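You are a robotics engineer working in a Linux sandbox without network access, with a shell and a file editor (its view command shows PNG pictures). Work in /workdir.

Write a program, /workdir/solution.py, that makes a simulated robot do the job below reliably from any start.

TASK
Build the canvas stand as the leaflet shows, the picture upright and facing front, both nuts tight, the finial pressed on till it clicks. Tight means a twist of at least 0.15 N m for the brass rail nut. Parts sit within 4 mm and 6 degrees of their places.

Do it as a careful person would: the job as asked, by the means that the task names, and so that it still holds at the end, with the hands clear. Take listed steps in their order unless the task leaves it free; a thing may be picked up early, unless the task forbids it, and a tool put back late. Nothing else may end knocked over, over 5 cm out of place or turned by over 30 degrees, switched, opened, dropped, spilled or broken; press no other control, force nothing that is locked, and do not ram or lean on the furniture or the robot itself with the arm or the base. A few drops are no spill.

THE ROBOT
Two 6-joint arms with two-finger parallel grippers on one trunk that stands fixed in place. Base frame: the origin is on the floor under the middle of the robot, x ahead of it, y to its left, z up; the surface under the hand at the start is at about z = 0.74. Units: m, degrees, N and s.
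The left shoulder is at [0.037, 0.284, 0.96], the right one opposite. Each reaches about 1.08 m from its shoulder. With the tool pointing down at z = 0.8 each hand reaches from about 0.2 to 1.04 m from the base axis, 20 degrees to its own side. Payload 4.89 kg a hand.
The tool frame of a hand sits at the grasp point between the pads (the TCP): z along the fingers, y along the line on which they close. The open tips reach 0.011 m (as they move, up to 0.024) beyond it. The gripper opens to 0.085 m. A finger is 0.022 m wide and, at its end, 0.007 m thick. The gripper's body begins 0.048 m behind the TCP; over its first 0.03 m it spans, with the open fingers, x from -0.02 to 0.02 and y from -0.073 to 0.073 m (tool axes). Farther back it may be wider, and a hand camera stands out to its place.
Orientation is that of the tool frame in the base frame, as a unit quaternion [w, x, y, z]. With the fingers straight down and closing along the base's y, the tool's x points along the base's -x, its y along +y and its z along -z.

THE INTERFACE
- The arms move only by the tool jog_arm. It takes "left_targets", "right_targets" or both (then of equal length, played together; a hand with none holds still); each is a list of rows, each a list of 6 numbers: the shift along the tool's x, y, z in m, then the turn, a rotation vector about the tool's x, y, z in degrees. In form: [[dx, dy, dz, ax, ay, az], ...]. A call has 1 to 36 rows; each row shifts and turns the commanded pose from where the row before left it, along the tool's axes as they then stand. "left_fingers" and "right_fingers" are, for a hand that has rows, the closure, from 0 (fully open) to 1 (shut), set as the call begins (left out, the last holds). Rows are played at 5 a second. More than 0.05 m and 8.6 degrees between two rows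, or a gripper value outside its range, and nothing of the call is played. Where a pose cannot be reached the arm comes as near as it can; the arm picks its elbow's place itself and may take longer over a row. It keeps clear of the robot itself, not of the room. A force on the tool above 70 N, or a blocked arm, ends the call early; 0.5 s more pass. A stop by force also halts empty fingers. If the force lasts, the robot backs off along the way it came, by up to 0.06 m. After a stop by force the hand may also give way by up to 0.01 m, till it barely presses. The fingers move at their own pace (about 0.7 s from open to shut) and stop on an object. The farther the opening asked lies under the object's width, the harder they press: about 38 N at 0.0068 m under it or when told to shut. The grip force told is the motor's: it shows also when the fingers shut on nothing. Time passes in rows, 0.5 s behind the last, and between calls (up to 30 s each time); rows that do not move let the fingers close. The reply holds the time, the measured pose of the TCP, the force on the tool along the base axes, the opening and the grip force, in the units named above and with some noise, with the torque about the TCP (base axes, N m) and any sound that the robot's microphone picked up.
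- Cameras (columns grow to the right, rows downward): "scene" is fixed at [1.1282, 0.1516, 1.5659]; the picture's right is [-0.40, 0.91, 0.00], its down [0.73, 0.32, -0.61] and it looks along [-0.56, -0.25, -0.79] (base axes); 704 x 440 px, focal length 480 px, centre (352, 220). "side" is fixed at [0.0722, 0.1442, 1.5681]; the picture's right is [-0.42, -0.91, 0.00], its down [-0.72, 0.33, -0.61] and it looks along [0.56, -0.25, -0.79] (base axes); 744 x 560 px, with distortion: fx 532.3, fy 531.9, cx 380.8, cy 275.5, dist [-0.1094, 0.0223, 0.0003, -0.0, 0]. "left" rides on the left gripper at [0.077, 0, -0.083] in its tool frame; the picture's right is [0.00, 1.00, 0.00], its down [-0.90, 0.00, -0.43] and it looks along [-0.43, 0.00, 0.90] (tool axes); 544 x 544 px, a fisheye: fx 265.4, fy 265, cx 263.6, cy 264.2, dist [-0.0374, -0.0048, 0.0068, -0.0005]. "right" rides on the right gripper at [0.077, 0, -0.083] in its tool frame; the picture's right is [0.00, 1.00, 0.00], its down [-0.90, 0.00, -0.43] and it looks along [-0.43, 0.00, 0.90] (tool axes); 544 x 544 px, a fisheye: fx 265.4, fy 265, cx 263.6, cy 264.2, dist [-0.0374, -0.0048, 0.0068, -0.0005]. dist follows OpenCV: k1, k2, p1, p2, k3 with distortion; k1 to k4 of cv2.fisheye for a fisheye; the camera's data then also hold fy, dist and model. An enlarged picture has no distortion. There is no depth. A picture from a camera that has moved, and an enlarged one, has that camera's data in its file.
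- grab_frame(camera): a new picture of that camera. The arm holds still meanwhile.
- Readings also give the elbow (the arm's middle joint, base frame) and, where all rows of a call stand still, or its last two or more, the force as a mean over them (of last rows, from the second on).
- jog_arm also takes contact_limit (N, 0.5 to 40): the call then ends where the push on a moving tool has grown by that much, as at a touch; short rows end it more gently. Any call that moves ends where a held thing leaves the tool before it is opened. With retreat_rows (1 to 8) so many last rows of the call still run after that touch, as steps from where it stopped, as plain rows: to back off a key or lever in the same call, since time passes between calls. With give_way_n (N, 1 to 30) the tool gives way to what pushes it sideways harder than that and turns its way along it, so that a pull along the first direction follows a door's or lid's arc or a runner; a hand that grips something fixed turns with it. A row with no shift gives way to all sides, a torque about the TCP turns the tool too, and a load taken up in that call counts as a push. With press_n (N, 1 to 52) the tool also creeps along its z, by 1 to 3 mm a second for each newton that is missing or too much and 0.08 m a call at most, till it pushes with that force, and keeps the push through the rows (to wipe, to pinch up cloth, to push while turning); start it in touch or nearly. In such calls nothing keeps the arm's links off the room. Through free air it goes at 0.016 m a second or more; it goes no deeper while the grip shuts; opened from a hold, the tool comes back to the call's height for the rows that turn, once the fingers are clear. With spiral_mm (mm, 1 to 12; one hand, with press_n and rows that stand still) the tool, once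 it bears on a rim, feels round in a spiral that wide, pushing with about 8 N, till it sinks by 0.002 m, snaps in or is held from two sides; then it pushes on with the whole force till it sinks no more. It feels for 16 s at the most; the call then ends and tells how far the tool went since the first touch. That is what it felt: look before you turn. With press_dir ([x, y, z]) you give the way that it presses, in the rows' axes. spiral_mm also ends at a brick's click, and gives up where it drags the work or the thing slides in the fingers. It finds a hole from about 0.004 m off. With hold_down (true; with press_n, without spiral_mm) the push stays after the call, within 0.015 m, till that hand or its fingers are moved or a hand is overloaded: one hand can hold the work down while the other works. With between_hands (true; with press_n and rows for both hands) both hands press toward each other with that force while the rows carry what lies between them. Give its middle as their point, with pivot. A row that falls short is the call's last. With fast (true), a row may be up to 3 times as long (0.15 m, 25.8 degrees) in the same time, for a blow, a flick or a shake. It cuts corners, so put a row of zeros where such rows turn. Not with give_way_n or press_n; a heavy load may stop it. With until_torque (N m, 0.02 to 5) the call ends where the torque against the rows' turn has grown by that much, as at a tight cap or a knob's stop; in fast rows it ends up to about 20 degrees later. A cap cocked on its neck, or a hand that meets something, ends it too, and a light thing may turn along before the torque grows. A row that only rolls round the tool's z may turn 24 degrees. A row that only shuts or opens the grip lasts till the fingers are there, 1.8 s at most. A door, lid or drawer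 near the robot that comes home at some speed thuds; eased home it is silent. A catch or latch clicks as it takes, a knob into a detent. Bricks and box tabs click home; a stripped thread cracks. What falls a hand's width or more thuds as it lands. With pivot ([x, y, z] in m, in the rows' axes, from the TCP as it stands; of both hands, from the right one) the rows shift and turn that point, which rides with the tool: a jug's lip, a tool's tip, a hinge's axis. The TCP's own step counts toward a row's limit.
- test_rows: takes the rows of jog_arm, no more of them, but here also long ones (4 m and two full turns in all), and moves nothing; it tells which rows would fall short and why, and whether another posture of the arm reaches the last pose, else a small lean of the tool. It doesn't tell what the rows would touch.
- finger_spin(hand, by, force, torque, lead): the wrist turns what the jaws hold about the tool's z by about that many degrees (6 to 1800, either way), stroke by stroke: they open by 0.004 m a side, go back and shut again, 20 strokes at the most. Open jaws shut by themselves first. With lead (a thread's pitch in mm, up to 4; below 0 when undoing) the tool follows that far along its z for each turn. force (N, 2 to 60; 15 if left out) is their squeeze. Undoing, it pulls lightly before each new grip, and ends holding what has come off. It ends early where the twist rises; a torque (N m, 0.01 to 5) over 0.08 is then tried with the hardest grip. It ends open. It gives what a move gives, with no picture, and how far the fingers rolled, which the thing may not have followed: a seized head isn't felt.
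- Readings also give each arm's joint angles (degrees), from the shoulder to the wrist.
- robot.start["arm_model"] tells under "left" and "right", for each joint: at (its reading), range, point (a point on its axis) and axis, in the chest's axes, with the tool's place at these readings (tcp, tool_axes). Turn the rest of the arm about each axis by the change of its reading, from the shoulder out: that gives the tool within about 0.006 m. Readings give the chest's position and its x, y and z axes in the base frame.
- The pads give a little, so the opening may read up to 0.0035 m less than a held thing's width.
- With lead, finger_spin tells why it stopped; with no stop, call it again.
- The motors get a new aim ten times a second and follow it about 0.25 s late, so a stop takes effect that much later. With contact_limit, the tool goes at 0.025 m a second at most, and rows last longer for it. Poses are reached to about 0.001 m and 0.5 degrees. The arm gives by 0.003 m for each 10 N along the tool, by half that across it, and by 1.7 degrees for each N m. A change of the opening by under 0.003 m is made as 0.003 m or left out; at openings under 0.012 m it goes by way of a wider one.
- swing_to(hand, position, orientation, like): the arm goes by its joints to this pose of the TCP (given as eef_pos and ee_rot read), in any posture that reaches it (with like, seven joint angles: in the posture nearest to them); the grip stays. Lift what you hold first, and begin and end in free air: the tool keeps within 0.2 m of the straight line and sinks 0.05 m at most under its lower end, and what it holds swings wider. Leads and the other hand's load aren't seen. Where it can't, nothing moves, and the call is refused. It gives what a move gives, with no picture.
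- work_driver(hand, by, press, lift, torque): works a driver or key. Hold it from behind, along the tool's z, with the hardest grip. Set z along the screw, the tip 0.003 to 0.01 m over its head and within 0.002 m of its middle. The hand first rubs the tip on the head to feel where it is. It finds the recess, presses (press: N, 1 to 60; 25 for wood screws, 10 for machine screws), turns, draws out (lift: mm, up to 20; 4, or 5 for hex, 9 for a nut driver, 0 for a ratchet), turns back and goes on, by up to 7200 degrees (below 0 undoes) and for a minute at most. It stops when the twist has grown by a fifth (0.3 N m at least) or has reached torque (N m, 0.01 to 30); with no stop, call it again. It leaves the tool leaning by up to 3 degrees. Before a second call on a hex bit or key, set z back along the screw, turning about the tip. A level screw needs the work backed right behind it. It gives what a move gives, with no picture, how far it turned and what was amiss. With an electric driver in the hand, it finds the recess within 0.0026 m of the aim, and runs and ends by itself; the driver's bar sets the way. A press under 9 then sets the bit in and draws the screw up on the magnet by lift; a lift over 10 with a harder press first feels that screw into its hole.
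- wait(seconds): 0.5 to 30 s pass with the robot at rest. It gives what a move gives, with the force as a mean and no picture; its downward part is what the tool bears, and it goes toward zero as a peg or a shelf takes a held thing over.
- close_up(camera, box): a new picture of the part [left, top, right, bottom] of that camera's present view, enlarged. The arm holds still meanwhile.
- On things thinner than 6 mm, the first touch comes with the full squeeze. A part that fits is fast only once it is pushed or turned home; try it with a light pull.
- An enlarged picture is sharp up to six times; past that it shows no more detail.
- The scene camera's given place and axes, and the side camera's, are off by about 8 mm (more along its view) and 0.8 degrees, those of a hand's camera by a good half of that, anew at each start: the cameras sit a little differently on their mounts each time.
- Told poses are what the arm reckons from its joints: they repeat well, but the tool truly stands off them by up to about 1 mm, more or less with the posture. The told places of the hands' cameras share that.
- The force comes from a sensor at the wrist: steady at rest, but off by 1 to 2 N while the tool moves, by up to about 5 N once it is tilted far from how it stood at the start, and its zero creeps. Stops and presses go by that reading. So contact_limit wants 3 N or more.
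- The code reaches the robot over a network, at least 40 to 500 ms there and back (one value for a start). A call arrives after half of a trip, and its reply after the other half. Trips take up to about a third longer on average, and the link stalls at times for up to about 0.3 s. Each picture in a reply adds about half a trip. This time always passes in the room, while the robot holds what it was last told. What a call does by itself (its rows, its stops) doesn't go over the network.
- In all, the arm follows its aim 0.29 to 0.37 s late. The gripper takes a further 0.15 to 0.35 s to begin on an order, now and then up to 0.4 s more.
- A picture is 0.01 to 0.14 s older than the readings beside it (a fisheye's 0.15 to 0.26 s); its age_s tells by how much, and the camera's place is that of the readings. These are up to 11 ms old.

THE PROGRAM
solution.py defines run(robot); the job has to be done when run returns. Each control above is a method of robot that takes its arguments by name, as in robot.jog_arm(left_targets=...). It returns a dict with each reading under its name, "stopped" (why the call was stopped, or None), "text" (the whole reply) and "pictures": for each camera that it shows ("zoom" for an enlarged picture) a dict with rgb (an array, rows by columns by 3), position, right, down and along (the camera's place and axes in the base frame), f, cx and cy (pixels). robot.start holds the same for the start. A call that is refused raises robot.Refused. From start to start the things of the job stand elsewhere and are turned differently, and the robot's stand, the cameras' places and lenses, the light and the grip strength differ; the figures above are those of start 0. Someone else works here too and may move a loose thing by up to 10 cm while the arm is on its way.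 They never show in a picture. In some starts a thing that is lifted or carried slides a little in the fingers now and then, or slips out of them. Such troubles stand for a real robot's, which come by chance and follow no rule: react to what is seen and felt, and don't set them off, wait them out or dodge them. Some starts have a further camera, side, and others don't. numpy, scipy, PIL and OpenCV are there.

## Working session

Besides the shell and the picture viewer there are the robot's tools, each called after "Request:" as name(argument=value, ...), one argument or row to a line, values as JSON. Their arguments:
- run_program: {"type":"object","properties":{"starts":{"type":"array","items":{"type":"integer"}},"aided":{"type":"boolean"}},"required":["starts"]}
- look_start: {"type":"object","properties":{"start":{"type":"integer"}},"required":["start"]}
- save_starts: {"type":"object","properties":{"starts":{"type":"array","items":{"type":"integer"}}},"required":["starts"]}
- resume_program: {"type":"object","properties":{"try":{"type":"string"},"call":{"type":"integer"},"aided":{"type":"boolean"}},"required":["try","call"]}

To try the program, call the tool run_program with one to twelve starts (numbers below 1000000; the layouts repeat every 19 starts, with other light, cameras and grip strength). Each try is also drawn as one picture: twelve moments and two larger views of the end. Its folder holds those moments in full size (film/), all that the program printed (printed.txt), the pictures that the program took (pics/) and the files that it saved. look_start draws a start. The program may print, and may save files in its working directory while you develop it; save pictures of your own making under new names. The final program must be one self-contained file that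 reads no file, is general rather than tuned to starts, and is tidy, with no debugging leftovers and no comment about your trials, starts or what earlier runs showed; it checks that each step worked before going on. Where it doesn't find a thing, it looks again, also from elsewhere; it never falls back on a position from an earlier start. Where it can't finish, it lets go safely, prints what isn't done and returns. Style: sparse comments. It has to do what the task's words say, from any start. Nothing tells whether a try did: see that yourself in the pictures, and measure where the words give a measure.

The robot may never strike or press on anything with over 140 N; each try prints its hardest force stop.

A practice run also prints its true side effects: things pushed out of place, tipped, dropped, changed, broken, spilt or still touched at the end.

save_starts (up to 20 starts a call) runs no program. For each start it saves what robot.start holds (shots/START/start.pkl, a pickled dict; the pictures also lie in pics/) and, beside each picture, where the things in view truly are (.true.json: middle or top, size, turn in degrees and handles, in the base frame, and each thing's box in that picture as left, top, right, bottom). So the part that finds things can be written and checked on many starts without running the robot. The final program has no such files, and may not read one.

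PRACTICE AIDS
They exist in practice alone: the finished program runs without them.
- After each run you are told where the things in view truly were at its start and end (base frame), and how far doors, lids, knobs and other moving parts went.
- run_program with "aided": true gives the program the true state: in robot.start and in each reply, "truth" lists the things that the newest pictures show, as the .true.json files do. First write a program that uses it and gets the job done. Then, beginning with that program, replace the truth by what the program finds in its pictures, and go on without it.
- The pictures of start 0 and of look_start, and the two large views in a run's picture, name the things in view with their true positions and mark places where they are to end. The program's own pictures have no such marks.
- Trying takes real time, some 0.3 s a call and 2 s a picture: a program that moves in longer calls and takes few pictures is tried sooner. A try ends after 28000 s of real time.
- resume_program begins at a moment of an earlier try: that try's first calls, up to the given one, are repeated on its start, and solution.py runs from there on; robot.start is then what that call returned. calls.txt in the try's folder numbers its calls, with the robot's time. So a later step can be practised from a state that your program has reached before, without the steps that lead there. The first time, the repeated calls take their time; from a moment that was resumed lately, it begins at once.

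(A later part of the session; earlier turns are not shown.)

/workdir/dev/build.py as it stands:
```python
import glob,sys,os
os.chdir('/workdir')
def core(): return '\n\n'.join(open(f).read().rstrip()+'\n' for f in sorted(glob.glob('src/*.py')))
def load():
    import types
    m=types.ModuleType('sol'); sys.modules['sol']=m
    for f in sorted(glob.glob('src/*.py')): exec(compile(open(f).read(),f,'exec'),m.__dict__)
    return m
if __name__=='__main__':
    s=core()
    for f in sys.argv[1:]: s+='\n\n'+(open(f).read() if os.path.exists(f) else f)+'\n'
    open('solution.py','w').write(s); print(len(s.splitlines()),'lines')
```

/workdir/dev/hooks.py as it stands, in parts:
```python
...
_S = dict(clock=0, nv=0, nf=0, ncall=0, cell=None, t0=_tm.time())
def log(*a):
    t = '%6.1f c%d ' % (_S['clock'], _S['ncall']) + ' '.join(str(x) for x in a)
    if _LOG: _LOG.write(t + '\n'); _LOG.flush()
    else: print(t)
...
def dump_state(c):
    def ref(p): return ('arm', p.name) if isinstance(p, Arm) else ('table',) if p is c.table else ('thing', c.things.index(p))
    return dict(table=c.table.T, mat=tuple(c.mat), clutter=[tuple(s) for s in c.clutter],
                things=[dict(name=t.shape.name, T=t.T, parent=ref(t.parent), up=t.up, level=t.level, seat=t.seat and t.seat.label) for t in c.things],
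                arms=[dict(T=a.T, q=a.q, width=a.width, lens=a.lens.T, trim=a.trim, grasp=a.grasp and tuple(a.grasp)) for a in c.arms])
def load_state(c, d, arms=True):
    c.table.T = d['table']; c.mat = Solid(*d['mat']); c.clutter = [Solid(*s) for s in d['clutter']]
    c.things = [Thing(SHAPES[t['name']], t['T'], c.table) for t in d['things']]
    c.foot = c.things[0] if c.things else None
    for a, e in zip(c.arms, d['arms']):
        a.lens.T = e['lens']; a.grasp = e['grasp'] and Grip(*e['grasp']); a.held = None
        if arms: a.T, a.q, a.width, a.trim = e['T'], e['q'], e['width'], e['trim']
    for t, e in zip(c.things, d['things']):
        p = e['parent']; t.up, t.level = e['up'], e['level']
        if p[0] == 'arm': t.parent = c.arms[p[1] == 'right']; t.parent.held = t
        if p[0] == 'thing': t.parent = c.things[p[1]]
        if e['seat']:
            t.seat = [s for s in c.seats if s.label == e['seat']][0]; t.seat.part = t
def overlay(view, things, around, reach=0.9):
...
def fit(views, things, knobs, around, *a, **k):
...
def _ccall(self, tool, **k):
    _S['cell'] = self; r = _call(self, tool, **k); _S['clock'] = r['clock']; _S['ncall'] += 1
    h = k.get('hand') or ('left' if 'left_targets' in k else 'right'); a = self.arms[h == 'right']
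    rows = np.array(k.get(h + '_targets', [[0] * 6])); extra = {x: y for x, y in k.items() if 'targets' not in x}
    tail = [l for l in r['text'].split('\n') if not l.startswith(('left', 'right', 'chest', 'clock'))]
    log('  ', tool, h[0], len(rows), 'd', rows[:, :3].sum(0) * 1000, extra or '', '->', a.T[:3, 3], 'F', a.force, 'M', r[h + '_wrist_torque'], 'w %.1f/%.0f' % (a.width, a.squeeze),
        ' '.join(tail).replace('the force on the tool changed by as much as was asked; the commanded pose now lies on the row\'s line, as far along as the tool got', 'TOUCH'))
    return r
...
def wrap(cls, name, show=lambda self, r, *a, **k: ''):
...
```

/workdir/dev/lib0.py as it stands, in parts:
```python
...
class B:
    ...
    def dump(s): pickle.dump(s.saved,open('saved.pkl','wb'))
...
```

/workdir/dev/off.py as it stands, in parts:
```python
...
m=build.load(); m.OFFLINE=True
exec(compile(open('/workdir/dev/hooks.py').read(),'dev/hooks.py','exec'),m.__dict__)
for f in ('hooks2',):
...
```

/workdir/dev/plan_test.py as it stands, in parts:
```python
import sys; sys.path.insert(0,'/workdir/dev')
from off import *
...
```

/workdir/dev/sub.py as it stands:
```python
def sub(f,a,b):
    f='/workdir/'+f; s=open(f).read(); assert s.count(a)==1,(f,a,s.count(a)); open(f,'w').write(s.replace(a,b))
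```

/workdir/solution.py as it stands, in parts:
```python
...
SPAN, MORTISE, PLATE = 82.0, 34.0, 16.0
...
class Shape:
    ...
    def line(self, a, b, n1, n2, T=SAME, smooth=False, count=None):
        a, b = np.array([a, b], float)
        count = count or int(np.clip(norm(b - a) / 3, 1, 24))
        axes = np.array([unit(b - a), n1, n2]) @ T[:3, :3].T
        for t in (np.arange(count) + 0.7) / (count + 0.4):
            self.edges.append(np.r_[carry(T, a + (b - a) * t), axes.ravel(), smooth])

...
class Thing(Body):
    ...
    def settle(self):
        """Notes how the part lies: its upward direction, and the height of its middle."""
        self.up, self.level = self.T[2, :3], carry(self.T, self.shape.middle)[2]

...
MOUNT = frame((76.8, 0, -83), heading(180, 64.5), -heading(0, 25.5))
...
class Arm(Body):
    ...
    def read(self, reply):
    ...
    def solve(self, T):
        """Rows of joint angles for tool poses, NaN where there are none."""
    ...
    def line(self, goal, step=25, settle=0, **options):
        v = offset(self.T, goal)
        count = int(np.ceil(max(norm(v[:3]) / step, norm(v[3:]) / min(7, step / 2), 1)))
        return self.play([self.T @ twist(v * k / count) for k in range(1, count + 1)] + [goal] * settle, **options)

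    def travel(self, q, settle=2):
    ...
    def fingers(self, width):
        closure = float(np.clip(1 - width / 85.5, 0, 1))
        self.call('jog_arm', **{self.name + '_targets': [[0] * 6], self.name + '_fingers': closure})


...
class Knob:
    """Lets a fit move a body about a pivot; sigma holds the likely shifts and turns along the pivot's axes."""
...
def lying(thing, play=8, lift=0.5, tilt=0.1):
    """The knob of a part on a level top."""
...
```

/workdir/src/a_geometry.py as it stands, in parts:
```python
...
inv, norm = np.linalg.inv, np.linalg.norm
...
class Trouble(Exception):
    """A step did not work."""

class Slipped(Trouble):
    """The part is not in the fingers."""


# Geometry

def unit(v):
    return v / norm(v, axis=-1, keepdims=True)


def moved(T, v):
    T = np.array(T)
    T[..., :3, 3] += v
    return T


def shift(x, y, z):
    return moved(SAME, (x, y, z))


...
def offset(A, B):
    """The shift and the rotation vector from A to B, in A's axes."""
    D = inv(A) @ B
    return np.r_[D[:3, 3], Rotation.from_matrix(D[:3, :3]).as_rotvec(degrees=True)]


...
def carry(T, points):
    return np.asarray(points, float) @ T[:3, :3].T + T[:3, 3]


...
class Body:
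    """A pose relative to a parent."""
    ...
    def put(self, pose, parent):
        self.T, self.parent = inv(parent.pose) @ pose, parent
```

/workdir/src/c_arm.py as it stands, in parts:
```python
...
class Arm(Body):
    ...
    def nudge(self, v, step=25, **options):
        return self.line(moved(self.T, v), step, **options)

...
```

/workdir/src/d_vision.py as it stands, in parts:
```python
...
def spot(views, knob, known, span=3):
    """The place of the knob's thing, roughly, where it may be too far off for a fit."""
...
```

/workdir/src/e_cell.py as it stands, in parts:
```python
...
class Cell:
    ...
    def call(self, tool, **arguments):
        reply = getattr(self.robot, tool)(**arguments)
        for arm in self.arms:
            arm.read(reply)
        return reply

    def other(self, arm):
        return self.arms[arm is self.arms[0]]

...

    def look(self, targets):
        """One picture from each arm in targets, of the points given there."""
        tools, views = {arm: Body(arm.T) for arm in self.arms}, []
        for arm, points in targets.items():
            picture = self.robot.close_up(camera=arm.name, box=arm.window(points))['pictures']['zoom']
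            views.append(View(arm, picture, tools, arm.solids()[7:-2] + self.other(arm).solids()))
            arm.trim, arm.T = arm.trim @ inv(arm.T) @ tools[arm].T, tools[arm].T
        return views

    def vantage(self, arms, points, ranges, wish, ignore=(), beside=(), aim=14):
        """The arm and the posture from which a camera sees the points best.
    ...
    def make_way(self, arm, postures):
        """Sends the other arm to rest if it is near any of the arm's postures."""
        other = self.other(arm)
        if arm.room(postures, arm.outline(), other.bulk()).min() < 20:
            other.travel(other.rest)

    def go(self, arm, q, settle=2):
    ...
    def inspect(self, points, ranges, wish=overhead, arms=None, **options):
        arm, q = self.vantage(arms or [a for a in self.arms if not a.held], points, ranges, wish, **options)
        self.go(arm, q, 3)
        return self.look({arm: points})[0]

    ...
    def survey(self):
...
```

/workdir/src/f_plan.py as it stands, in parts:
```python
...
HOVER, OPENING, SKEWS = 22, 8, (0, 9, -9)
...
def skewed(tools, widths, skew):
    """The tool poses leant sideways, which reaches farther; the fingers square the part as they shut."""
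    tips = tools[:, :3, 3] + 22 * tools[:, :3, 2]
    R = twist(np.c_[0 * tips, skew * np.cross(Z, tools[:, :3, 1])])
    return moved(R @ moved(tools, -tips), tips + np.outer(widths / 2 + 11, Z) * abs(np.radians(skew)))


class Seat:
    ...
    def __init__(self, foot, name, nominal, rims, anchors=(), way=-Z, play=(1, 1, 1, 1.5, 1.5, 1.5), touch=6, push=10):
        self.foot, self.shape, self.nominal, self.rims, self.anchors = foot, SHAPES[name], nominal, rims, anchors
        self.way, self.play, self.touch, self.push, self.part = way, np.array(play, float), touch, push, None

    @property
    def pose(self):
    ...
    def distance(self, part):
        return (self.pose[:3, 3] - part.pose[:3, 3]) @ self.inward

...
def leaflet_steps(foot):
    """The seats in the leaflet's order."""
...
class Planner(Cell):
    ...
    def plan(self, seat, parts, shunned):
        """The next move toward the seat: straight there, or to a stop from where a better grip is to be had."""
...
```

View /workdir/runs/002_start17/leaf_all.png

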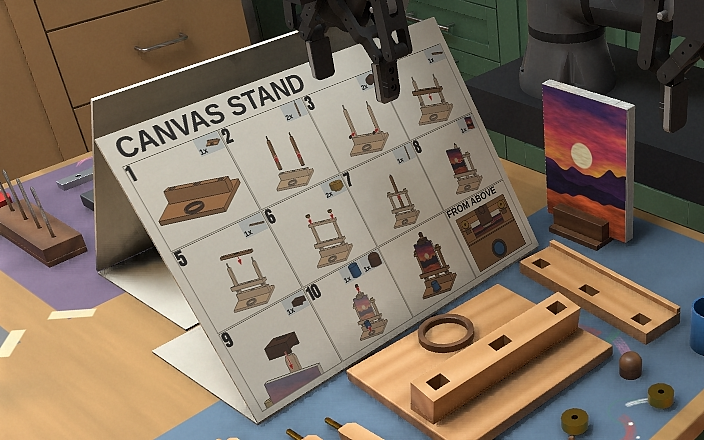

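```bash
cd /workdir && cat > /tmp/e1.py <<'EOF'
import sys; sys.path.insert(0,'/workdir/dev')
from sub import sub
sub('src/e_cell.py','''    def look(self, targets):
        """One picture from each arm in targets, of the points given there."""
        tools, views = {arm: Body(arm.T) for arm in self.arms}, []
        for arm, points in targets.items():''','''    def look(self, *targets):
        """A picture for each pair of an arm and points."""
        tools, views = {arm: Body(arm.T) for arm in self.arms}, []
        for arm, points in targets:''')
sub('src/e_cell.py','''self.look({arm: points})[0]''','''self.look((arm, points))[0]''')
sub('src/a_geometry.py','''class Slipped(Trouble):
    """The part is not in the fingers."""
''','''class Slipped(Trouble):
    """The part is not in the fingers."""


class Missing(Trouble):
    """A part is not where it was."""
''')
EOF
python3 /tmp/e1.py
cat > src/g_job.py <<'EOF'
# The job

IN_HAND = np.array([3, 0.6, 3, 0.4, 3, 0.4])
HOPS = [(0, 0), (0, 0), (0, 0.7), (0, -0.7), (1, 0), (-1, 0), (0, 1.4), (0, -1.4), (0, 0)]


def sure(score):
    return score.share > 0.45 and score.count > 15


def ball(centre, radius):
    return centre + radius * np.r_[np.eye(3), -np.eye(3)]


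class Job(Planner):
    def __init__(self, robot):
        super().__init__(robot)
        self.seats = []

    def stand(self):
        return [self.foot] + [s.part for s in self.seats if s.part]

    def stand_knobs(self, play=2):
        return [lying(self.foot, play, 1, 0.2)] + [s.knob() for s in self.seats if s.part]

    def sight(self, arm, part):
        """Corrects a loose part's pose from the arm's camera, and tells how far off it was."""
        before, points = part.pose, carry(part.pose, part.shape.corners)
        views = self.look((arm, np.r_[points, ball(part.middle, 25)]))
        score = fit(views, [part], [lying(part, 4)], self.things)[part]
        if not sure(score):
            part.put(before, part.parent)
            knob = lying(part, 5)
            part.T = spot(views, knob, [t for t in self.things if t is not part])
            score = fit(views, [part], [lying(part, 4)], self.things)[part]
        if not sure(score):
            part.put(before, part.parent)
            raise Missing('the %s is not where it was' % part.shape.name)
        return norm(carry(part.pose, part.shape.corners) - points, axis=1).max()

    def pick(self, move):
        arm, part, grip = move.arm, move.part, move.grip

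        def tool(back):
            return skewed((part.pose @ move.spin @ grip.T)[None], np.array([grip.width]), move.skew)[0] @ shift(0, 0, -back)

        arm.fingers(grip.width + OPENING)
        self.go(arm, arm.solve(tool(70))[0])
        self.sight(arm, part)
        self.make_way(arm, arm.solve(tool(0)))
        arm.line(tool(28), 15, 1)
        self.sight(arm, part)
        if arm.line(tool(0), 4, contact_limit=6) and offset(arm.T, tool(0))[2] > 3:
            arm.line(tool(70))
            raise Trouble('the fingers met something beside the %s' % part.shape.name)
        arm.fingers(grip.width - 7)
        if not -3.6 < arm.width - grip.width < 2.5 or arm.squeeze < 8:
            arm.fingers(grip.width + OPENING)
            arm.line(tool(70))
            raise Missing('the fingers did not get the %s' % part.shape.name)
        arm.held, arm.grasp = part, grip
        part.T, part.parent = inv(grip.T), arm
        arm.nudge(50 * Z, 12)

    def in_hand(self, arm, scale=1):
        part = arm.held
        return Knob(part, IN_HAND * scale, inv(part.T) @ shift(0, 0, 10))

    def release(self, arm, parent):
        part, arm.held = arm.held, None
        arm.fingers(arm.grasp.width + OPENING)
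        part.put(part.pose, parent)
        arm.line(arm.T @ shift(0, 0, -70), 12, 1)

    def set_down(self, arm, pose):
        part = arm.held

        def tool(height):
            return moved(pose, height * Z) @ inv(part.T)

        self.go(arm, arm.solve(tool(35))[0])
        views = self.look((arm, carry(part.pose, part.shape.corners)))
        fit(views, [part], [self.in_hand(arm)], self.things)
        arm.line(tool(7), 12)
        arm.line(tool(-4), 1, contact_limit=3.5)
        self.release(arm, self.table)
        part.put(moved(pose, (part.middle - carry(pose, part.shape.middle)) * [1, 1, 0]), self.table)
        part.settle()

    def mouth(self, seat, rim):
        """Points round the place where the part meets the rim."""
        return np.concatenate([ball(p, 22) for p in carry(seat.before(rim), seat.tips)])

    def post_watcher(self, arm, seat, rim):
        """Brings the idle arm's camera to where it sees the rim from another side."""
        points, inward = self.mouth(seat, rim), seat.inward
        tools = [seat.before(d) @ inv(arm.held.T) for d in (rim, seat.rims[0] + HOVER, rim / 2, 0)]
        own = unit(carry(tools[0], MOUNT[:3, 3]) - points.mean(0))

        def wish(ways, _):
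            return 3 * (ways @ own) ** 2 + 4 * np.abs(ways @ inward + 0.45)

        watcher, far = self.other(arm), 170 + np.ptp(points, axis=0).max() * 0.6
        try:
            postures = arm.solve(tools + [tools[-1] @ shift(0, 0, -70)])
            q = self.vantage([watcher], points, (far, 1.3 * far, 1.7 * far), wish, [arm.held], postures)[1]
            watcher.travel(q)
        except Slipped:
            raise
        except Trouble:
            return None
        return watcher

    def measure(self, arm, watcher, seat, rim, scale=1):
        """Corrects the poses of the held part and of the stand."""
        part, points = arm.held, self.mouth(seat, rim)
        whole = np.r_[points, carry(part.pose, part.shape.corners)]
        views = self.look((arm, whole), *[(watcher, points)] * bool(watcher))
        knobs = [self.in_hand(arm, scale)] + self.stand_knobs(2 * scale)
        knobs += [Knob(v.tools[v.arm], 2 * self.slack) for v in views if v.arm is watcher]
        scores = fit(views, [part] + self.stand(), knobs, self.things)
        return scores

    def thread(self, arm, watcher, seat, rim, end):
        """Gets the held part past the rim, and on to the distance end."""
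        part = arm.held

        def tool(distance, hop=(0, 0)):
            return seat.before(distance) @ shift(*hop, 0) @ inv(part.T)

        for hop in HOPS:
            arm.line(tool(rim + 4, hop), 3, 1, contact_limit=seat.touch + 3)
            self.measure(arm, watcher, seat, rim, 0.4)
            arm.line(tool(rim + 2, hop), 2)
            arm.nudge((seat.distance(part) - max(rim - 6, end)) * seat.inward, 1, contact_limit=seat.touch)
            if seat.distance(part) < rim - 3:
                return
            arm.nudge(-8 * seat.inward)
        raise Trouble('the %s does not go in' % part.shape.name)

    def insert(self, arm, seat):
        part = arm.held
        self.go(arm, arm.solve(seat.before(seat.rims[0] + HOVER) @ inv(part.T))[0])
        watcher = self.post_watcher(arm, seat, seat.rims[0])
        self.measure(arm, watcher, seat, seat.rims[0])
        arm.line(seat.before(seat.rims[0] + 12) @ inv(part.T), 8, 1)
        self.measure(arm, watcher, seat, seat.rims[0], 0.5)
        for rim in seat.rims:
            self.thread(arm, watcher, seat, rim, 0)
        arm.nudge((seat.distance(part) + 3) * seat.inward, 2, contact_limit=seat.push)
        self.measure(arm, watcher, seat, 0, 0.5)
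        self.release(arm, self.foot)
        seat.part, part.seat = part, seat
        self.confirm(arm, watcher, seat)

    def confirm(self, arm, watcher, seat):
        points = np.r_[self.mouth(seat, 0), carry(seat.pose, seat.shape.corners)]
        views = self.look(*[(a, points) for a in (arm, watcher) if a])
        knobs = [k for k in self.stand_knobs() if k.body is not seat.part] + [seat.knob(4)]
        knobs += [Knob(v.tools[v.arm], 2 * self.slack) for v in views if v.arm is watcher]
        fit(views, self.stand(), knobs, self.things)

    def fetch(self, seat, shunned):
        """Gets a part for the seat into a hand, in a grip that suits the seat."""
        for _ in range(3):
            move = self.plan(seat, [t for t in self.things if t.shape is seat.shape and not t.seat], shunned)
            self.pick(move)
            if move.stop is None:
                return move.arm
            self.set_down(move.arm, move.stop)
        raise Trouble('no good grip on the %s' % seat.shape.name)

    def step(self, seat):
        self.insert(self.fetch(seat, []), seat)
EOF
cat > /tmp/e2.py <<'EOF'
import sys; sys.path.insert(0,'/workdir/dev')
from sub import sub
sub('src/f_plan.py','''        self.way, self.play, self.touch, self.push, self.part = way, np.array(play, float), touch, push, None
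''','''        self.way, self.play, self.touch, self.push, self.part = way, np.array(play, float), touch, push, None
        self.tips = [(-SPAN, 0, 0), (SPAN, 0, 0)] if name in ('ledge', 'rail') else [(0, 0, 37 * (name == 'peg'))]
''')
sub('dev/hooks.py',"seat=t.seat and t.seat.label)","seat=t.seat and 1 + c.seats.index(t.seat))")
sub('dev/hooks.py',"    return dict(table=c.table.T,","    return dict(slack=c.slack, fisheye=[{k: v for k, v in a.fisheye.items() if k != 'rgb'} for a in c.arms], table=c.table.T,")
sub('dev/hooks.py',"    c.foot = c.things[0] if c.things else None\n","    c.foot = c.things[0] if c.things else None; c.slack = d.get('slack', c.slack); c.seats = leaflet_steps(c.foot) if c.foot else []\n")
sub('dev/hooks.py',"[s for s in c.seats if s.label == e['seat']][0]","c.seats[e['seat'] - 1]")
sub('dev/hooks.py',"if not l.startswith(('left', 'right', 'chest', 'clock'))]","if not l.startswith(('left_', 'right_', 'chest', 'clock'))]")
open('/workdir/dev/hooks.py','a').write('''
def _mv(s, mv, *a, **k):
    P = mv.part.pose @ mv.spin @ mv.grip.T
    return '%s %s cost %.1f w %.0f at %s z %s cam %s skew %d stop %s' % (mv.part.shape.name, mv.arm.name, mv.cost, mv.grip.width, mv.grip.T[:3, 3], P[:3, 2], P[:3, 0], mv.skew, mv.stop is not None and mv.stop[:3, 3])
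wrap(Planner, 'plan', _mv)
def _rel(s, r, arm, watcher, seat, *a, **k):
    part = arm.held or seat.part
    return 'seat->part ' + np.array2string(offset(seat.pose, part.pose), precision=2) + ' foot %s' % s.foot.T[:3, 3]
wrap(Job, 'measure', _rel); wrap(Job, 'confirm', _rel)
for _n in ('pick', 'set_down', 'thread', 'release'): wrap(Job, _n)
wrap(Job, 'sight', lambda s, r, *a, **k: '%.1f' % r)
def mark(c, name):
    _pk.dump(dict(dump_state(c), call=_S['ncall']), open('state_%s.pkl' % name, 'wb')); log('== MARK', name, 'call', _S['ncall'])
def resumed(robot, blob):
    import base64, types
    d = _pk.loads(base64.b64decode(blob)); _S['ncall'] = d['call']
    start = dict(robot.start); start['pictures'] = {n: dict(f, rgb=np.zeros((544, 544, 3), np.uint8)) for n, f in zip(('left', 'right'), d['fisheye'])}
    class R:
        def __getattr__(s, n): return start if n == 'start' else getattr(robot, n)
    c = Job(R()); load_state(c, d); return c
''')
EOF
python3 /tmp/e2.py
cat > dev/t_steps.py <<'EOF'
def run(robot):
    try:
        if 'BLOB' in globals(): c = resumed(robot, BLOB)
        else:
            c = Job(robot); c.survey(); c.seats = leaflet_steps(c.foot); mark(c, 0)
        for k, seat in enumerate(c.seats[:UPTO]):
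            if not seat.part:
                c.step(seat); mark(c, k + 1)
    except Exception as e:
        log(_tb.format_exc()); print('EXC', repr(e))
    print(_S['clock'], 'cpu %.0f wall %.0f' % (_tm.process_time(), _tm.time() - _S['t0']))
EOF
cat > dev/res.py <<'EOF'
"""res.py RUN MARK UPTO [test file]: builds solution.py to resume from a mark"""
import sys,base64,pickle,subprocess
run,mk,upto=sys.argv[1:4]; b=open(f'/workdir/runs/{run}/state_{mk}.pkl','rb').read()
subprocess.run(['python3','/workdir/dev/build.py','dev/hooks.py','BLOB=%r\nUPTO=%s'%(base64.b64encode(b).decode(),upto)]+(sys.argv[4:] or ['dev/t_steps.py']))
print('resume',run,'call',pickle.loads(b)['call'])
EOF
python3 dev/build.py dev/hooks.py UPTO=2 dev/t_steps.py
```

```text
1612 lines
```

Request:
run_program(
  starts=[0],
)

```text
start 0: the program ran to its end; ended at 272 s after 115 calls; force stops 0; side effects: none; picture: runs/014_start0/film.png
truly, at the start (base frame, m): easel foot middle [0.594, -0.184, 0.767], turned -178.0 degrees; easel upright middle [0.741, -0.134, 0.747], turned 175.0 degrees; ledge peg middle [0.665, -0.021, 0.758], turned 99.0 degrees; easel upright middle [0.795, -0.171, 0.747], turned -176.0 degrees; ledge peg middle [0.49, 0.024, 0.758], turned 22.0 degrees; canvas ledge middle [0.406, -0.16, 0.751], turned -90.0 degrees; easel top rail middle [0.915, -0.095, 0.747], turned 84.0 degrees; easel mast middle [0.839, -0.168, 0.746], turned 180.0 degrees; little sunset canvas middle [0.31, -0.187, 0.838], turned 65.0 degrees; canvas clamp middle [0.299, -0.039, 0.752], turned -119.0 degrees; blue dipper pot middle [0.404, -0.01, 0.765], turned -62.0 degrees; brass rail nut middle [0.626, -0.018, 0.747], turned -102.0 degrees; brass rail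 nut middle [0.55, -0.034, 0.747], turned 113.0 degrees; mast finial middle [0.47, -0.05, 0.752], turned -63.0 degrees; leaflet middle [0.6, -0.39, 0.873], turned -180.0 degrees; slotted canvas block middle [0.31, -0.187, 0.756], turned -115.0 degrees
truly, at the end (base frame, m): easel foot middle [0.594, -0.185, 0.767], turned -178.0 degrees; easel upright middle [0.677, -0.227, 0.865], turned -178.0 degrees; ledge peg middle [0.665, -0.021, 0.758], turned 99.0 degrees; easel upright middle [0.513, -0.233, 0.865], turned -178.0 degrees; ledge peg middle [0.49, 0.024, 0.758], turned 22.0 degrees; canvas ledge middle [0.406, -0.16, 0.751], turned -90.0 degrees; easel top rail middle [0.915, -0.095, 0.747], turned 84.0 degrees; easel mast middle [0.839, -0.168, 0.746], turned 180.0 degrees; little sunset canvas middle [0.31, -0.187, 0.838], turned 65.0 degrees; canvas clamp middle [0.299, -0.039, 0.752], turned -119.0 degrees; blue dipper pot middle [0.404, -0.01, 0.765], turned -62.0 degrees; brass rail nut middle [0.626, -0.018, 0.747], turned -102.0 degrees; brass rail nut middle [0.55, -0.034, 0.747], turned 113.0 degrees; mast finial middle [0.47, -0.05, 0.752], turned -63.0 degrees; leaflet middle [0.6, -0.39, 0.873], turned -180.0 degrees; slotted canvas block middle [0.31, -0.187, 0.756], turned -115.0 degrees
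271.7 cpu 68 wall 447
```

```bash
cd /workdir && grep -n "locate" runs/014_start0/log.txt | cut -c1-150; sed -n '/MARK 0/,$p' runs/014_start0/log.txt | grep -v " view \| route " | cut -c1-260
```

```text
7:   5.2 c4 locate foot [0] (0.85 0.82 289) [ 591.  -182.4  767.3] [-1.0, -0.04, 0.0] [0. 0. 1.] 4.4s
12:  12.1 c6 locate leaflet [1] (0.78 0.72 153) [ 596.3 -392.7  863.5] [-1.0, 0.0, 0.0] [0. 0. 1.] 2.1s
82:  74.5 c28 locate canvas [1] (0.70 0.67 104) [ 309.3 -187.   837.5] [-0.42, -0.91, -0.0] [-0. -0.  1.] 2.6s
99:  92.6 c36 locate ledge [12, 13, 14, 15] (0.92 0.87 408) [ 406.5 -159.6  751.2] [0.0, -1.0, 0.0] [-0. -0.  1.] 4.8s
100:  92.6 c36 locate mast [12, 13, 14, 15] (0.85 0.71 167) [ 839.5 -167.5  746. ] [1.0, -0.01, -0.0] [-0.  1. -0.] 5.4s
101:  92.6 c36 locate rail [12, 13, 14, 15] (0.92 0.96 103) [915.8 -95.4 746.8] [-0.11, -0.99, 0.0] [-0. -0.  1.] 4.2s
102:  92.6 c36 locate upright [12, 13, 14, 15] (0.90 0.82 171) [ 795.5 -171.   746.7] [1.0, 0.08, -0.0] [-0.  1. -0.] 4.6s
103:  92.6 c36 locate upright [12, 13, 14, 15] (0.84 0.80 256) [ 741.7 -133.3  746.7] [1.0, -0.09, 0.0] [-0.  1. -0.] 4.8s
104:  92.6 c36 locate clamp [12, 13, 14, 15] (0.91 0.83 237) [299.1 -38.9 752. ] [-0.48, -0.88, -0.0] [-0. -0.  1.] 2.1s
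105:  92.6 c36 locate pot [12, 13, 14, 15] (0.90 0.92 120) [405.3  -9.4 764.7] [1.0, -0.0, 0.0] [-0.  0.  1.] 1.0s
106:  92.6 c36 locate nut [12, 13, 14, 15] (0.92 0.94 130) [550.5 -33.6 747.2] [1.0, -0.0, -0.0] [-0.  0.  1.] 0.7s
107:  92.6 c36 locate nut [12, 13, 14, 15] (0.88 0.91 91) [626.7 -18.1 747.3] [1.0, 0.0, -0.0] [-0.  0.  1.] 0.7s
108:  92.6 c36 locate finial [12, 13, 14, 15] (0.68 0.69 19) [470.8 -49.8 751.5] [1.0, 0.0, -0.0] [-0.  0.  1.] 0.6s
109:  92.6 c36 locate peg [12, 13, 14, 15] (0.81 0.80 125) [666.2 -20.8 758.3] [1.0, 0.0, -0.0] [-0.  0.  1.] 0.7s
110:  92.6 c36 locate peg [12, 13, 14, 15] (0.36 0.34 38) [488.2  22.8 758.2] [1.0, 0.0, 0.0] [-0.  0.  1.] 0.6s
129: 144.6 c45 locate finial [16, 17, 18, 19] (0.71 0.67 50) [469.7 -49.7 751.7] [1.0, -0.0, -0.0] [-0.  0.  1.] 0.6s
130: 144.6 c45 locate peg [16, 17, 18, 19] (0.59 0.53 91) [488.2  25.4 758.1] [1.0, 0.0, -0.0] [-0.  0.  1.] 3.1s
 144.6 c45 == MARK 0 call 45
 144.6 c45 plan upright left cost 1.4 w 18 at [  0.  -19.4 110. ] z [ 0.  0. -1.] cam [0.1 1.  0. ] skew 0 stop False 0.3s
 150.6 c46    jog_arm l 1 d [0 0 0] {'left_fingers': 0.695906432748538} -> [ 527.   584.2 1244.1] F [-0.3 -0.4 -0.3] M [0.05, -0.05, 0.0] w 26.1/0 left joints allow a turn about the tool's z of: [170.0, -170.0]
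 154.8 c47    jog_arm r 17 d [-423.6 -401.9  -93.2]  -> [ 529.  -584.9 1243.7] F [ 0.5 -0.4  0.2] M [0.08, 0.07, 0.0] w 85.0/0 right joints allow a turn about the tool's z of: [170.0, -170.0]
 160.5 c48    jog_arm l 24 d [-622.9 -562.1  409.6]  -> [ 742.7 -136.8  835. ] F [ 0.5  0.2 -0.5] M [-0.02, 0.08, 0.01] w 26.1/0 left joints allow a turn about the tool's z of: [110.0, -240.0]
 160.5 c49 fit 12 views [20] upright(0.85 0.83 76) 0.0s
 160.5 c49        upright[-0.78,+0.21,+0.27,+0.00,-0.00,+0.00]
 160.5 c49 sight 0.9 0.1s
 162.3 c50    jog_arm l 4 d [-1.9 -1.6 40.3]  -> [ 741.  -137.6  794.3] F [ 0.5 -1.2  1. ] M [0.16, 0.08, 0.02] w 26.1/0 left joints allow a turn about the tool's z of: [110.0, -240.0]
 162.3 c51 fit 13 views [21] upright(0.85 0.86 74) 0.0s
 162.3 c51        upright[-0.23,-0.37,+0.49,+0.01,-0.00,-0.01]
 162.3 c51 sight 0.5 0.1s
 164.7 c52    jog_arm l 7 d [-0.  -0.3 28. ] {'contact_limit': 6} -> [ 740.4 -138.6  767. ] F [-0.2 -0.1  0.6] M [0.03, 0.0, 0.0] w 25.7/0 left joints allow a turn about the tool's z of: [110.0, -240.0]
 166.8 c53    jog_arm l 1 d [0 0 0] {'left_fingers': 0.8713450292397661} -> [ 740.5 -138.7  767.2] F [-0.3  0.   0.5] M [0.03, -0.02, 0.01] w 17.9/33 left joints allow a turn about the tool's z of: [110.0, -240.0]
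 168.6 c54    jog_arm l 5 d [ -0.1   0.3 -50. ]  -> [ 740.5 -138.6  816.6] F [ 0.1  0.4 -0.5] M [-0.05, 0.03, -0.01] w 17.9/33 left joints allow a turn about the tool's z of: [110.0, -240.0]
 168.6 c54 pick  0.2s
 172.8 c55    jog_arm l 17 d [-105.6  -55.5 -138.9]  -> [ 677.8 -217.9  923.9] F [ 0.1 -7.5 -3.4] M [-0.29, -0.01, 0.02] w 17.9/32 left joints allow a turn about the tool's z of: [150.0, -190.0]
 172.8 c55 vantage right [  -7.   54.   42.   57.   68. -155.] 1.7s
 181.2 c56    jog_arm r 28 d [-268.4  -90.7  337.3]  -> [ 751.4 -280.8  933.2] F [ 1.3 -0.3  1.6] M [-0.03, 0.01, 0.03] w 85.0/0 right joints allow a turn about the tool's z of: [330.0, -20.0]
 181.2 c58 fit 14 views [22, 23] upright(0.82 0.31 84) foot(0.95 0.99 153) 0.0s
 181.2 c58        upright[+0.03,+0.08,+0.57,+0.04,-0.15,-0.03] foot[-0.38,-0.49,+0.60,+0.05,+0.02,-0.01] tool[-1.04,+0.52,+0.48,-0.03,-0.03,+0.01]
 181.2 c58 measure seat->part [-1.61  0.25 54.87 -0.22  0.08 -0.03] foot [ 593.5 -185.     0.6] 0.2s
 183.1 c59    jog_arm l 3 d [ 9.  -1.5 -0.6]  -> [ 676.6 -215.7  916. ] F [ 1.2 -8.  -3. ] M [-0.23, 0.02, -0.12] w 17.9/32 left joints allow a turn about the tool's z of: [150.0, -190.0]
 183.1 c61 fit 15 views [24, 25] upright(0.82 0.31 86) foot(0.96 1.00 173) 0.1s
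 183.1 c61        upright[+0.77,+0.05,-0.41,+0.06,+0.22,-0.09] foot[-0.03,+0.33,+0.58,-0.00,+0.10,+0.02] tool[-0.99,-0.11,+1.19,-0.11,-0.06,+0.05]
 183.1 c61 measure seat->part [ 1.21 -0.53 45.43 -0.33 -0.37 -0.19] foot [ 593.5 -184.7    0.6] 0.2s
 185.2 c62    jog_arm l 4 d [ 7.5  0.5 -0.1] {'contact_limit': 9} -> [ 676.8 -214.8  908.5] F [ 0.2 -6.8 -3.3] M [-0.33, -0.02, 0.01] w 17.9/33 left joints allow a turn about the tool's z of: [150.0, -190.0]
 185.2 c64 fit 16 views [26, 27] upright(0.83 1.00 90) foot(0.95 1.00 171) 0.0s
 185.2 c64        upright[-0.17,-0.02,+0.01,+0.04,-0.05,-0.00] foot[+0.15,-0.07,+0.68,-0.02,+0.11,+0.00] tool[-0.99,-0.12,+1.06,-0.09,-0.05,+0.04]
 185.2 c64 measure seat->part [ 0.27  0.66 38.26  0.17 -0.19 -0.18] foot [ 593.6 -184.8    0.7] 0.1s
 187.0 c65    jog_arm l 2 d [ 2.2 -0.2 -0.3]  -> [ 677.  -213.5  906.4] F [ 0.9 -7.7 -3.3] M [-0.28, 0.02, -0.1] w 17.9/33 left joints allow a turn about the tool's z of: [150.0, -190.0]
 189.4 c66    jog_arm l 8 d [ 7.9 -0.1  0. ] {'contact_limit': 6} -> [ 676.9 -212.3  898.6] F [ 0.1 -7.3 -3.2] M [-0.24, 0.06, -0.05] w 17.9/33 left joints allow a turn about the tool's z of: [150.0, -190.0]
 189.4 c66 thread  0.2s
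 193.7 c67    jog_arm l 16 d [31.  -0.2  0. ] {'contact_limit': 15} -> [ 676.6 -207.   874.4] F [-0.1 -8.  -1. ] M [-0.25, 0.04, -0.01] w 17.9/33 left joints allow a turn about the tool's z of: [150.0, -190.0] stopped in row 16 (left hand): TOUCH
 193.7 c69 fit 17 views [28, 29] upright(0.75 0.10 56) foot(0.91 1.00 99) 0.0s
 193.7 c69        upright[-0.04,-0.04,-0.52,+0.02,+0.09,-0.17] foot[+0.08,+0.88,+0.37,+0.13,-0.03,-0.11] tool[-1.17,-0.20,+1.27,+0.00,-0.10,-0.03]
 193.7 c69 measure seat->part [-0.35  0.18  3.77  0.58  0.12  0.37] foot [ 593.8 -183.9    0.4] 0.1s
 196.2 c70    jog_arm l 1 d [0 0 0] {'left_fingers': 0.695906432748538} -> [ 676.8 -208.6  873.7] F [ 1.  -7.4 -3.6] M [-0.4, 0.01, -0.09] w 26.1/0 left joints allow a turn about the tool's z of: [150.0, -190.0]
 198.4 c71    jog_arm l 7 d [ -0.   0. -70.]  -> [ 673.5 -139.2  885.9] F [ 0.9 -8.1 -3.8] M [-0.42, 0.0, -0.09] w 26.1/0 left joints allow a turn about the tool's z of: [150.0, -200.0]
 198.4 c71 release  0.0s
 198.4 c73 fit 18 views [30, 31] foot(0.91 0.91 257) upright(0.78 0.32 133) 0.1s
 198.4 c73        foot[-0.38,+0.86,+0.50,+0.24,+0.03,-0.00] upright[-0.15,+0.08,+3.77,+0.03,-0.11,-0.05] tool[-1.76,-0.46,+0.96,+0.06,-0.02,-0.00]
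 198.4 c73 confirm seat->part [-0.15  0.08  3.77  0.03 -0.11 -0.05] foot [ 593.3 -183.     0.5] 0.2s
 198.4 c73 == MARK 1 call 73
 198.4 c73 plan upright left cost 3.5 w 18 at [  0.   21.4 109. ] z [ 0.  -0.3 -1. ] cam [-0.1  1.  -0.3] skew 0 stop [619.4 -73.5 746.8] 2.2s
 202.2 c74    jog_arm l 1 d [0 0 0] {'left_fingers': 0.695906432748538} -> [ 673.4 -138.8  885.9] F [ 0.8 -8.2 -3.8] M [-0.42, 0.0, -0.08] w 26.1/0 left joints allow a turn about the tool's z of: [150.0, -200.0]
 208.7 c75    jog_arm r 28 d [ 248.5  132.1 -332.6]  -> [ 527.8 -584.5 1244.3] F [ 0.7  0.1 -0.2] M [0.0, 0.08, 0.02] w 85.0/0 right joints allow a turn about the tool's z of: [170.0, -170.0]
 211.7 c76    jog_arm l 11 d [ 56.2 120.1  62. ]  -> [ 794.7 -157.4  836.2] F [ 1.3 -1.8 -1. ] M [0.2, 0.18, -0.03] w 26.1/0 left joints allow a turn about the tool's z of: [110.0, -230.0]
 211.7 c77 fit 19 views [32] upright(0.85 0.90 76) 0.0s
 211.7 c77        upright[-0.94,-0.08,+0.33,+0.01,+0.00,-0.00]
 211.7 c77 sight 1.0 0.1s
 213.6 c78    jog_arm l 4 d [-0.1 -1.5 41.5]  -> [ 794.  -167.6  795.9] F [ 0.4 -1.6 -1. ] M [0.17, 0.07, 0.01] w 26.1/0 left joints allow a turn about the tool's z of: [110.0, -230.0]
 213.6 c79 fit 20 views [33] upright(0.84 0.89 70) 0.0s
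 213.6 c79        upright[+0.17,+0.14,+0.45,+0.02,-0.00,+0.00]
 213.6 c79 sight 0.3 0.1s
 216.2 c80    jog_arm l 8 d [-0.1  0.5 28.6] {'contact_limit': 6} -> [ 795.5 -174.7  768. ] F [ 0.6 -2.6 -0.4] M [0.33, 0.08, 0.0] w 26.1/0 left joints allow a turn about the tool's z of: [110.0, -230.0]
 218.4 c81    jog_arm l 1 d [0 0 0] {'left_fingers': 0.8713450292397661} -> [ 795.4 -174.7  768.1] F [ 0.9 -2.7 -0.3] M [0.37, 0.11, -0.01] w 17.9/37 left joints allow a turn about the tool's z of: [110.0, -230.0]
 220.2 c82    jog_arm l 5 d [-12.8  -0.4 -48.3]  -> [ 795.4 -174.9  818.4] F [ 0.5 -1.7 -1.1] M [0.17, 0.05, -0.02] w 17.9/38 left joints allow a turn about the tool's z of: [110.0, -230.0]
 220.2 c82 pick  0.3s
 225.1 c83    jog_arm l 20 d [130.6  88.2  -7.8]  -> [717.8 -28.1 802.8] F [-0.2 -1.   0.7] M [0.12, 0.03, 0.06] w 17.9/38 left joints allow a turn about the tool's z of: [220.0, -120.0]
 225.1 c84 fit 21 views [34] upright(0.80 0.46 49) 0.0s
 225.1 c84        upright[-0.40,+0.05,-1.04,+0.01,-0.56,+0.10]
 226.7 c85    jog_arm l 3 d [ 7.7  0.2 27.8]  -> [717.7 -27.6 773.9] F [ 0.2 -1.  -0.1] M [0.14, 0.03, 0.07] w 17.9/38 left joints allow a turn about the tool's z of: [220.0, -120.0]
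 229.3 c86    jog_arm l 11 d [ 2.2  0.  10.6] {'contact_limit': 3.5} -> [718.1 -27.7 768.2] F [-0.2 -0.7  1. ] M [0.08, -0.06, 0.03] w 17.9/38 left joints allow a turn about the tool's z of: [220.0, -120.0] stopped in row 10 (left hand): TOUCH
 231.3 c87    jog_arm l 1 d [0 0 0] {'left_fingers': 0.695906432748538} -> [718.1 -27.6 768.2] F [-0.5 -0.6  0.9] M [0.07, -0.02, 0.04] w 26.1/0 left joints allow a turn about the tool's z of: [220.0, -120.0]
 233.5 c88    jog_arm l 7 d [  0.  -0. -70.]  -> [701.7 -34.8 836.6] F [-0.1 -1.9  0.3] M [0.26, 0.01, 0.07] w 26.1/0 left joints allow a turn about the tool's z of: [220.0, -120.0]
 233.5 c88 release  0.0s
 233.5 c88 set_down  0.1s
 233.5 c88 plan upright left cost 0.3 w 18 at [  0.  -21.6 112.7] z [-0.5 -0.2 -0.9] cam [-0.8 -0.4  0.5] skew 0 stop False 0.2s
 234.7 c89    jog_arm l 1 d [0 0 0] {'left_fingers': 0.695906432748538} -> [701.8 -34.8 836.4] F [ 0.1 -1.8  0.1] M [0.26, 0.03, 0.06] w 26.1/0 left joints allow a turn about the tool's z of: [220.0, -120.0]
 237.1 c90    jog_arm l 8 d [-47.    0.8   8.3]  -> [753.9 -11.3 828.7] F [ 0.3 -1.5  0.2] M [0.21, 0.0, -0.16] w 26.1/0 left joints allow a turn about the tool's z of: [210.0, -130.0]
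 237.1 c91 fit 22 views [35] upright(0.89 0.95 76) 0.0s
 237.1 c91        upright[-0.56,-0.08,+0.25,-0.00,+0.00,+0.24]
 237.1 c91 sight 0.9 0.1s
 239.1 c92    jog_arm l 4 d [ 1.   0.4 42.1]  -> [733.8 -19.8 793. ] F [ 0.8 -0.4 -0.1] M [0.05, 0.11, -0.07] w 25.7/0 left joints allow a turn about the tool's z of: [210.0, -130.0]
 239.1 c93 fit 23 views [36] upright(0.88 0.93 60) 0.0s
 239.1 c93        upright[+0.28,-0.02,+0.50,+0.00,+0.00,+0.00]
 239.1 c93 sight 0.4 0.1s
 241.6 c94    jog_arm l 7 d [-0.2  0.  27.6] {'contact_limit': 6} -> [721.9 -26.3 769. ] F [ 0.8 -1.  -0.7] M [0.12, 0.13, -0.11] w 25.7/0 left joints allow a turn about the tool's z of: [210.0, -130.0]
 242.9 c95    jog_arm l 1 d [0 0 0] {'left_fingers': 0.8713450292397661} -> [721.9 -26.3 769. ] F [ 0.8 -1.1 -0.3] M [0.14, 0.11, -0.12] w 17.9/33 left joints allow a turn about the tool's z of: [210.0, -130.0]
 244.7 c96    jog_arm l 5 d [ 24.8  -0.4 -43.4]  -> [721.4 -26.3 819.3] F [ 1.1  0.3 -0.9] M [-0.04, 0.15, -0.06] w 17.9/33 left joints allow a turn about the tool's z of: [210.0, -130.0]
 244.7 c96 pick  0.2s
 250.0 c97    jog_arm l 22 d [  79.9 -292.    20.4]  -> [ 514.3 -222.   927.6] F [ 1.2 -5.2 -2.3] M [0.24, 0.1, -0.1] w 17.9/32 left joints allow a turn about the tool's z of: [130.0, -210.0]
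 250.0 c97 vantage right [-25. -15. 127. 108.  59. -58.] 1.8s
 255.0 c98    jog_arm r 12 d [ 96.7 202.1 273.3]  -> [ 475.5 -333.8 1009.8] F [1.4 0.1 0.1] M [-0.05, 0.12, 0.01] w 85.0/0 right joints allow a turn about the tool's z of: [230.0, -110.0]
 255.0 c100 fit 24 views [37, 38] upright(0.86 0.79 86) foot(0.93 0.95 230) upright(0.00 1.00 0) 0.0s
 255.0 c100        upright[+0.64,+0.01,-0.30,-0.17,+0.29,+0.06] foot[+0.45,-1.43,+0.52,-0.04,-0.05,+0.10] upright[+0.00,+0.00,+0.00,+0.00,+0.00,+0.00] tool[-0.29,+0.97,-0.31,+0.04,+0.07,-0.05]
 255.0 c100 measure seat->part [-1.11 -1.84 54.67 -0.7  -0.07  0.06] foot [ 593.8 -184.5    0.5] 0.1s
 256.9 c101    jog_arm l 3 d [ 7.5 -1.2  4.9]  -> [ 513.4 -221.4  919.1] F [ 1.5 -5.  -2.5] M [0.19, 0.14, -0.15] w 17.9/32 left joints allow a turn about the tool's z of: [130.0, -210.0]
 256.9 c103 fit 25 views [39, 40] upright(0.85 0.84 88) foot(0.91 1.00 210) upright(0.00 1.00 0) 0.0s
 256.9 c103        upright[+0.09,+0.01,+0.07,+0.02,+0.00,-0.02] foot[-0.27,-0.02,+0.54,-0.07,-0.02,-0.01] upright[+0.00,+0.00,+0.00,+0.00,+0.00,+0.00] tool[-0.19,+1.12,-0.03,+0.04,+0.10,-0.04]
 256.9 c103 measure seat->part [-0.33 -0.02 46.15 -0.29  0.11  0.12] foot [ 593.6 -184.5    0.5] 0.1s
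 259.1 c104    jog_arm l 4 d [ 7.4 -0.1  3.6] {'contact_limit': 9} -> [ 512.8 -219.   910.8] F [ 1.  -4.7 -2.5] M [0.16, 0.08, -0.08] w 17.9/32 left joints allow a turn about the tool's z of: [130.0, -210.0]
 259.1 c106 fit 26 views [41, 42] upright(0.83 1.00 87) foot(0.89 1.00 195) upright(0.00 1.00 0) 0.0s
 259.1 c106        upright[-0.03,-0.00,+0.01,-0.02,-0.04,+0.00] foot[+0.24,-0.31,+0.44,-0.10,-0.04,-0.03] upright[+0.00,+0.00,+0.00,-0.00,+0.00,+0.00] tool[-0.16,+0.95,-0.48,+0.06,+0.06,-0.02]
 259.1 c106 measure seat->part [ 0.28  0.51 38.33  0.37 -0.18  0.08] foot [ 593.8 -184.9    0.4] 0.1s
 260.8 c107    jog_arm l 2 d [ 1.8 -0.   1.3]  -> [ 513.2 -219.1  909.3] F [ 1.  -5.5 -1.6] M [0.32, 0.12, -0.07] w 17.9/33 left joints allow a turn about the tool's z of: [130.0, -210.0]
 263.4 c108    jog_arm l 9 d [7.1 0.  4.1] {'contact_limit': 6} -> [ 512.8 -218.1  901. ] F [ 1.3 -5.1 -3.1] M [0.17, 0.1, -0.11] w 17.9/34 left joints allow a turn about the tool's z of: [130.0, -210.0]
 263.4 c108 thread  0.2s
 267.6 c109    jog_arm l 16 d [26.8  0.  15.4] {'contact_limit': 15} -> [ 512.6 -213.8  877.7] F [ 1.6 -4.7 -0.8] M [0.16, 0.14, -0.17] w 17.9/33 left joints allow a turn about the tool's z of: [130.0, -210.0] stopped in row 16 (left hand): TOUCH
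 267.6 c111 fit 27 views [43, 44] upright(0.84 0.73 57) foot(0.92 1.00 148) upright(0.00 1.00 0) 0.0s
 267.6 c111        upright[-0.09,-0.02,+0.01,+0.02,+0.19,-0.02] foot[-0.04,+0.34,+0.47,-0.05,+0.01,-0.00] upright[+0.00,+0.00,+0.00,-0.00,+0.00,-0.00] tool[-0.04,+0.95,-0.37,-0.03,+0.02,-0.01]
 267.6 c111 measure seat->part [ 0.08  0.    4.05 -0.06  0.03 -0.03] foot [ 593.7 -184.5    0.5] 0.1s
 269.5 c112    jog_arm l 1 d [0 0 0] {'left_fingers': 0.695906432748538} -> [ 512.7 -213.3  877.5] F [ 1.9 -4.8 -2.2] M [0.16, 0.16, -0.19] w 26.1/0 left joints allow a turn about the tool's z of: [130.0, -210.0]
 271.7 c113    jog_arm l 7 d [ -0.  -0. -70.]  -> [ 511.  -158.9  921.9] F [ 1.6 -5.7 -2.7] M [0.18, 0.13, -0.16] w 26.1/0 left joints allow a turn about the tool's z of: [120.0, -220.0]
 271.7 c113 release  0.0s
 271.7 c115 fit 28 views [45, 46] foot(0.91 0.90 252) upright(0.67 1.00 20) upright(0.81 0.43 146) 0.1s
 271.7 c115        foot[-0.23,+0.04,+0.48,+0.08,+0.07,+0.06] upright[-0.05,+0.09,-0.00,-0.18,-0.12,+0.01] upright[+0.12,+0.14,+3.97,+0.04,+0.04,-0.17] tool[+0.07,+0.97,-1.12,-0.02,+0.06,+0.03]
 271.7 c115 confirm seat->part [ 0.12  0.14  3.97  0.04  0.04 -0.17] foot [ 593.5 -184.4    0.5] 0.2s
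 271.7 c115 == MARK 2 call 115
```

View /workdir/runs/014_start0/film.png

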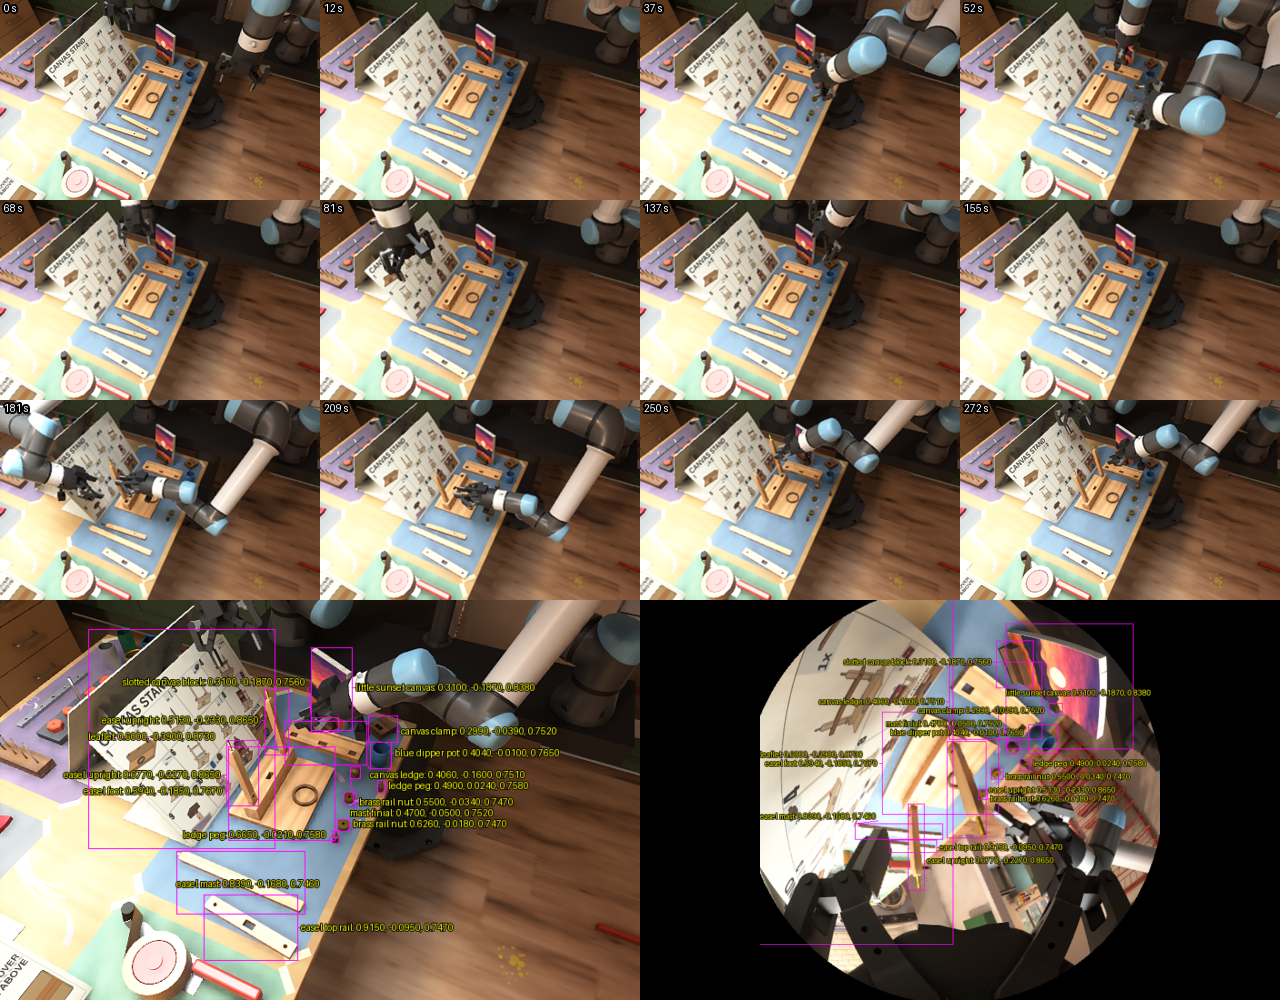

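```bash
cd /workdir && python3 - <<'EOF'
import sys; sys.path.insert(0,'dev')
from sub import sub
sub('dev/hooks.py',"if not l.startswith(('left_', 'right_', 'chest', 'clock'))]","if not l.startswith(('left_', 'right_', 'chest', 'clock')) and 'joints allow a turn' not in l]")
EOF
cat > /tmp/t.py <<'EOF'
def run(robot):
    c = resumed(robot, BLOB); a = c.arms[0]; a.read(robot.start); v = c.seats[1].inward
    a.nudge(-3*v)
    for lim in (20, 38):
        a.nudge(16*v, 1, contact_limit=lim)
        c.call('wait', seconds=1)
        a.nudge(-3*v)
        a.nudge(8*v, 1, contact_limit=4)
        a.nudge(-2*v)
    a.nudge(-8*v, 1, contact_limit=6)
EOF
python3 dev/res.py 014_start0 2 2 /tmp/t.py
```

```text
1612 lines
resume 014_start0 call 115
```

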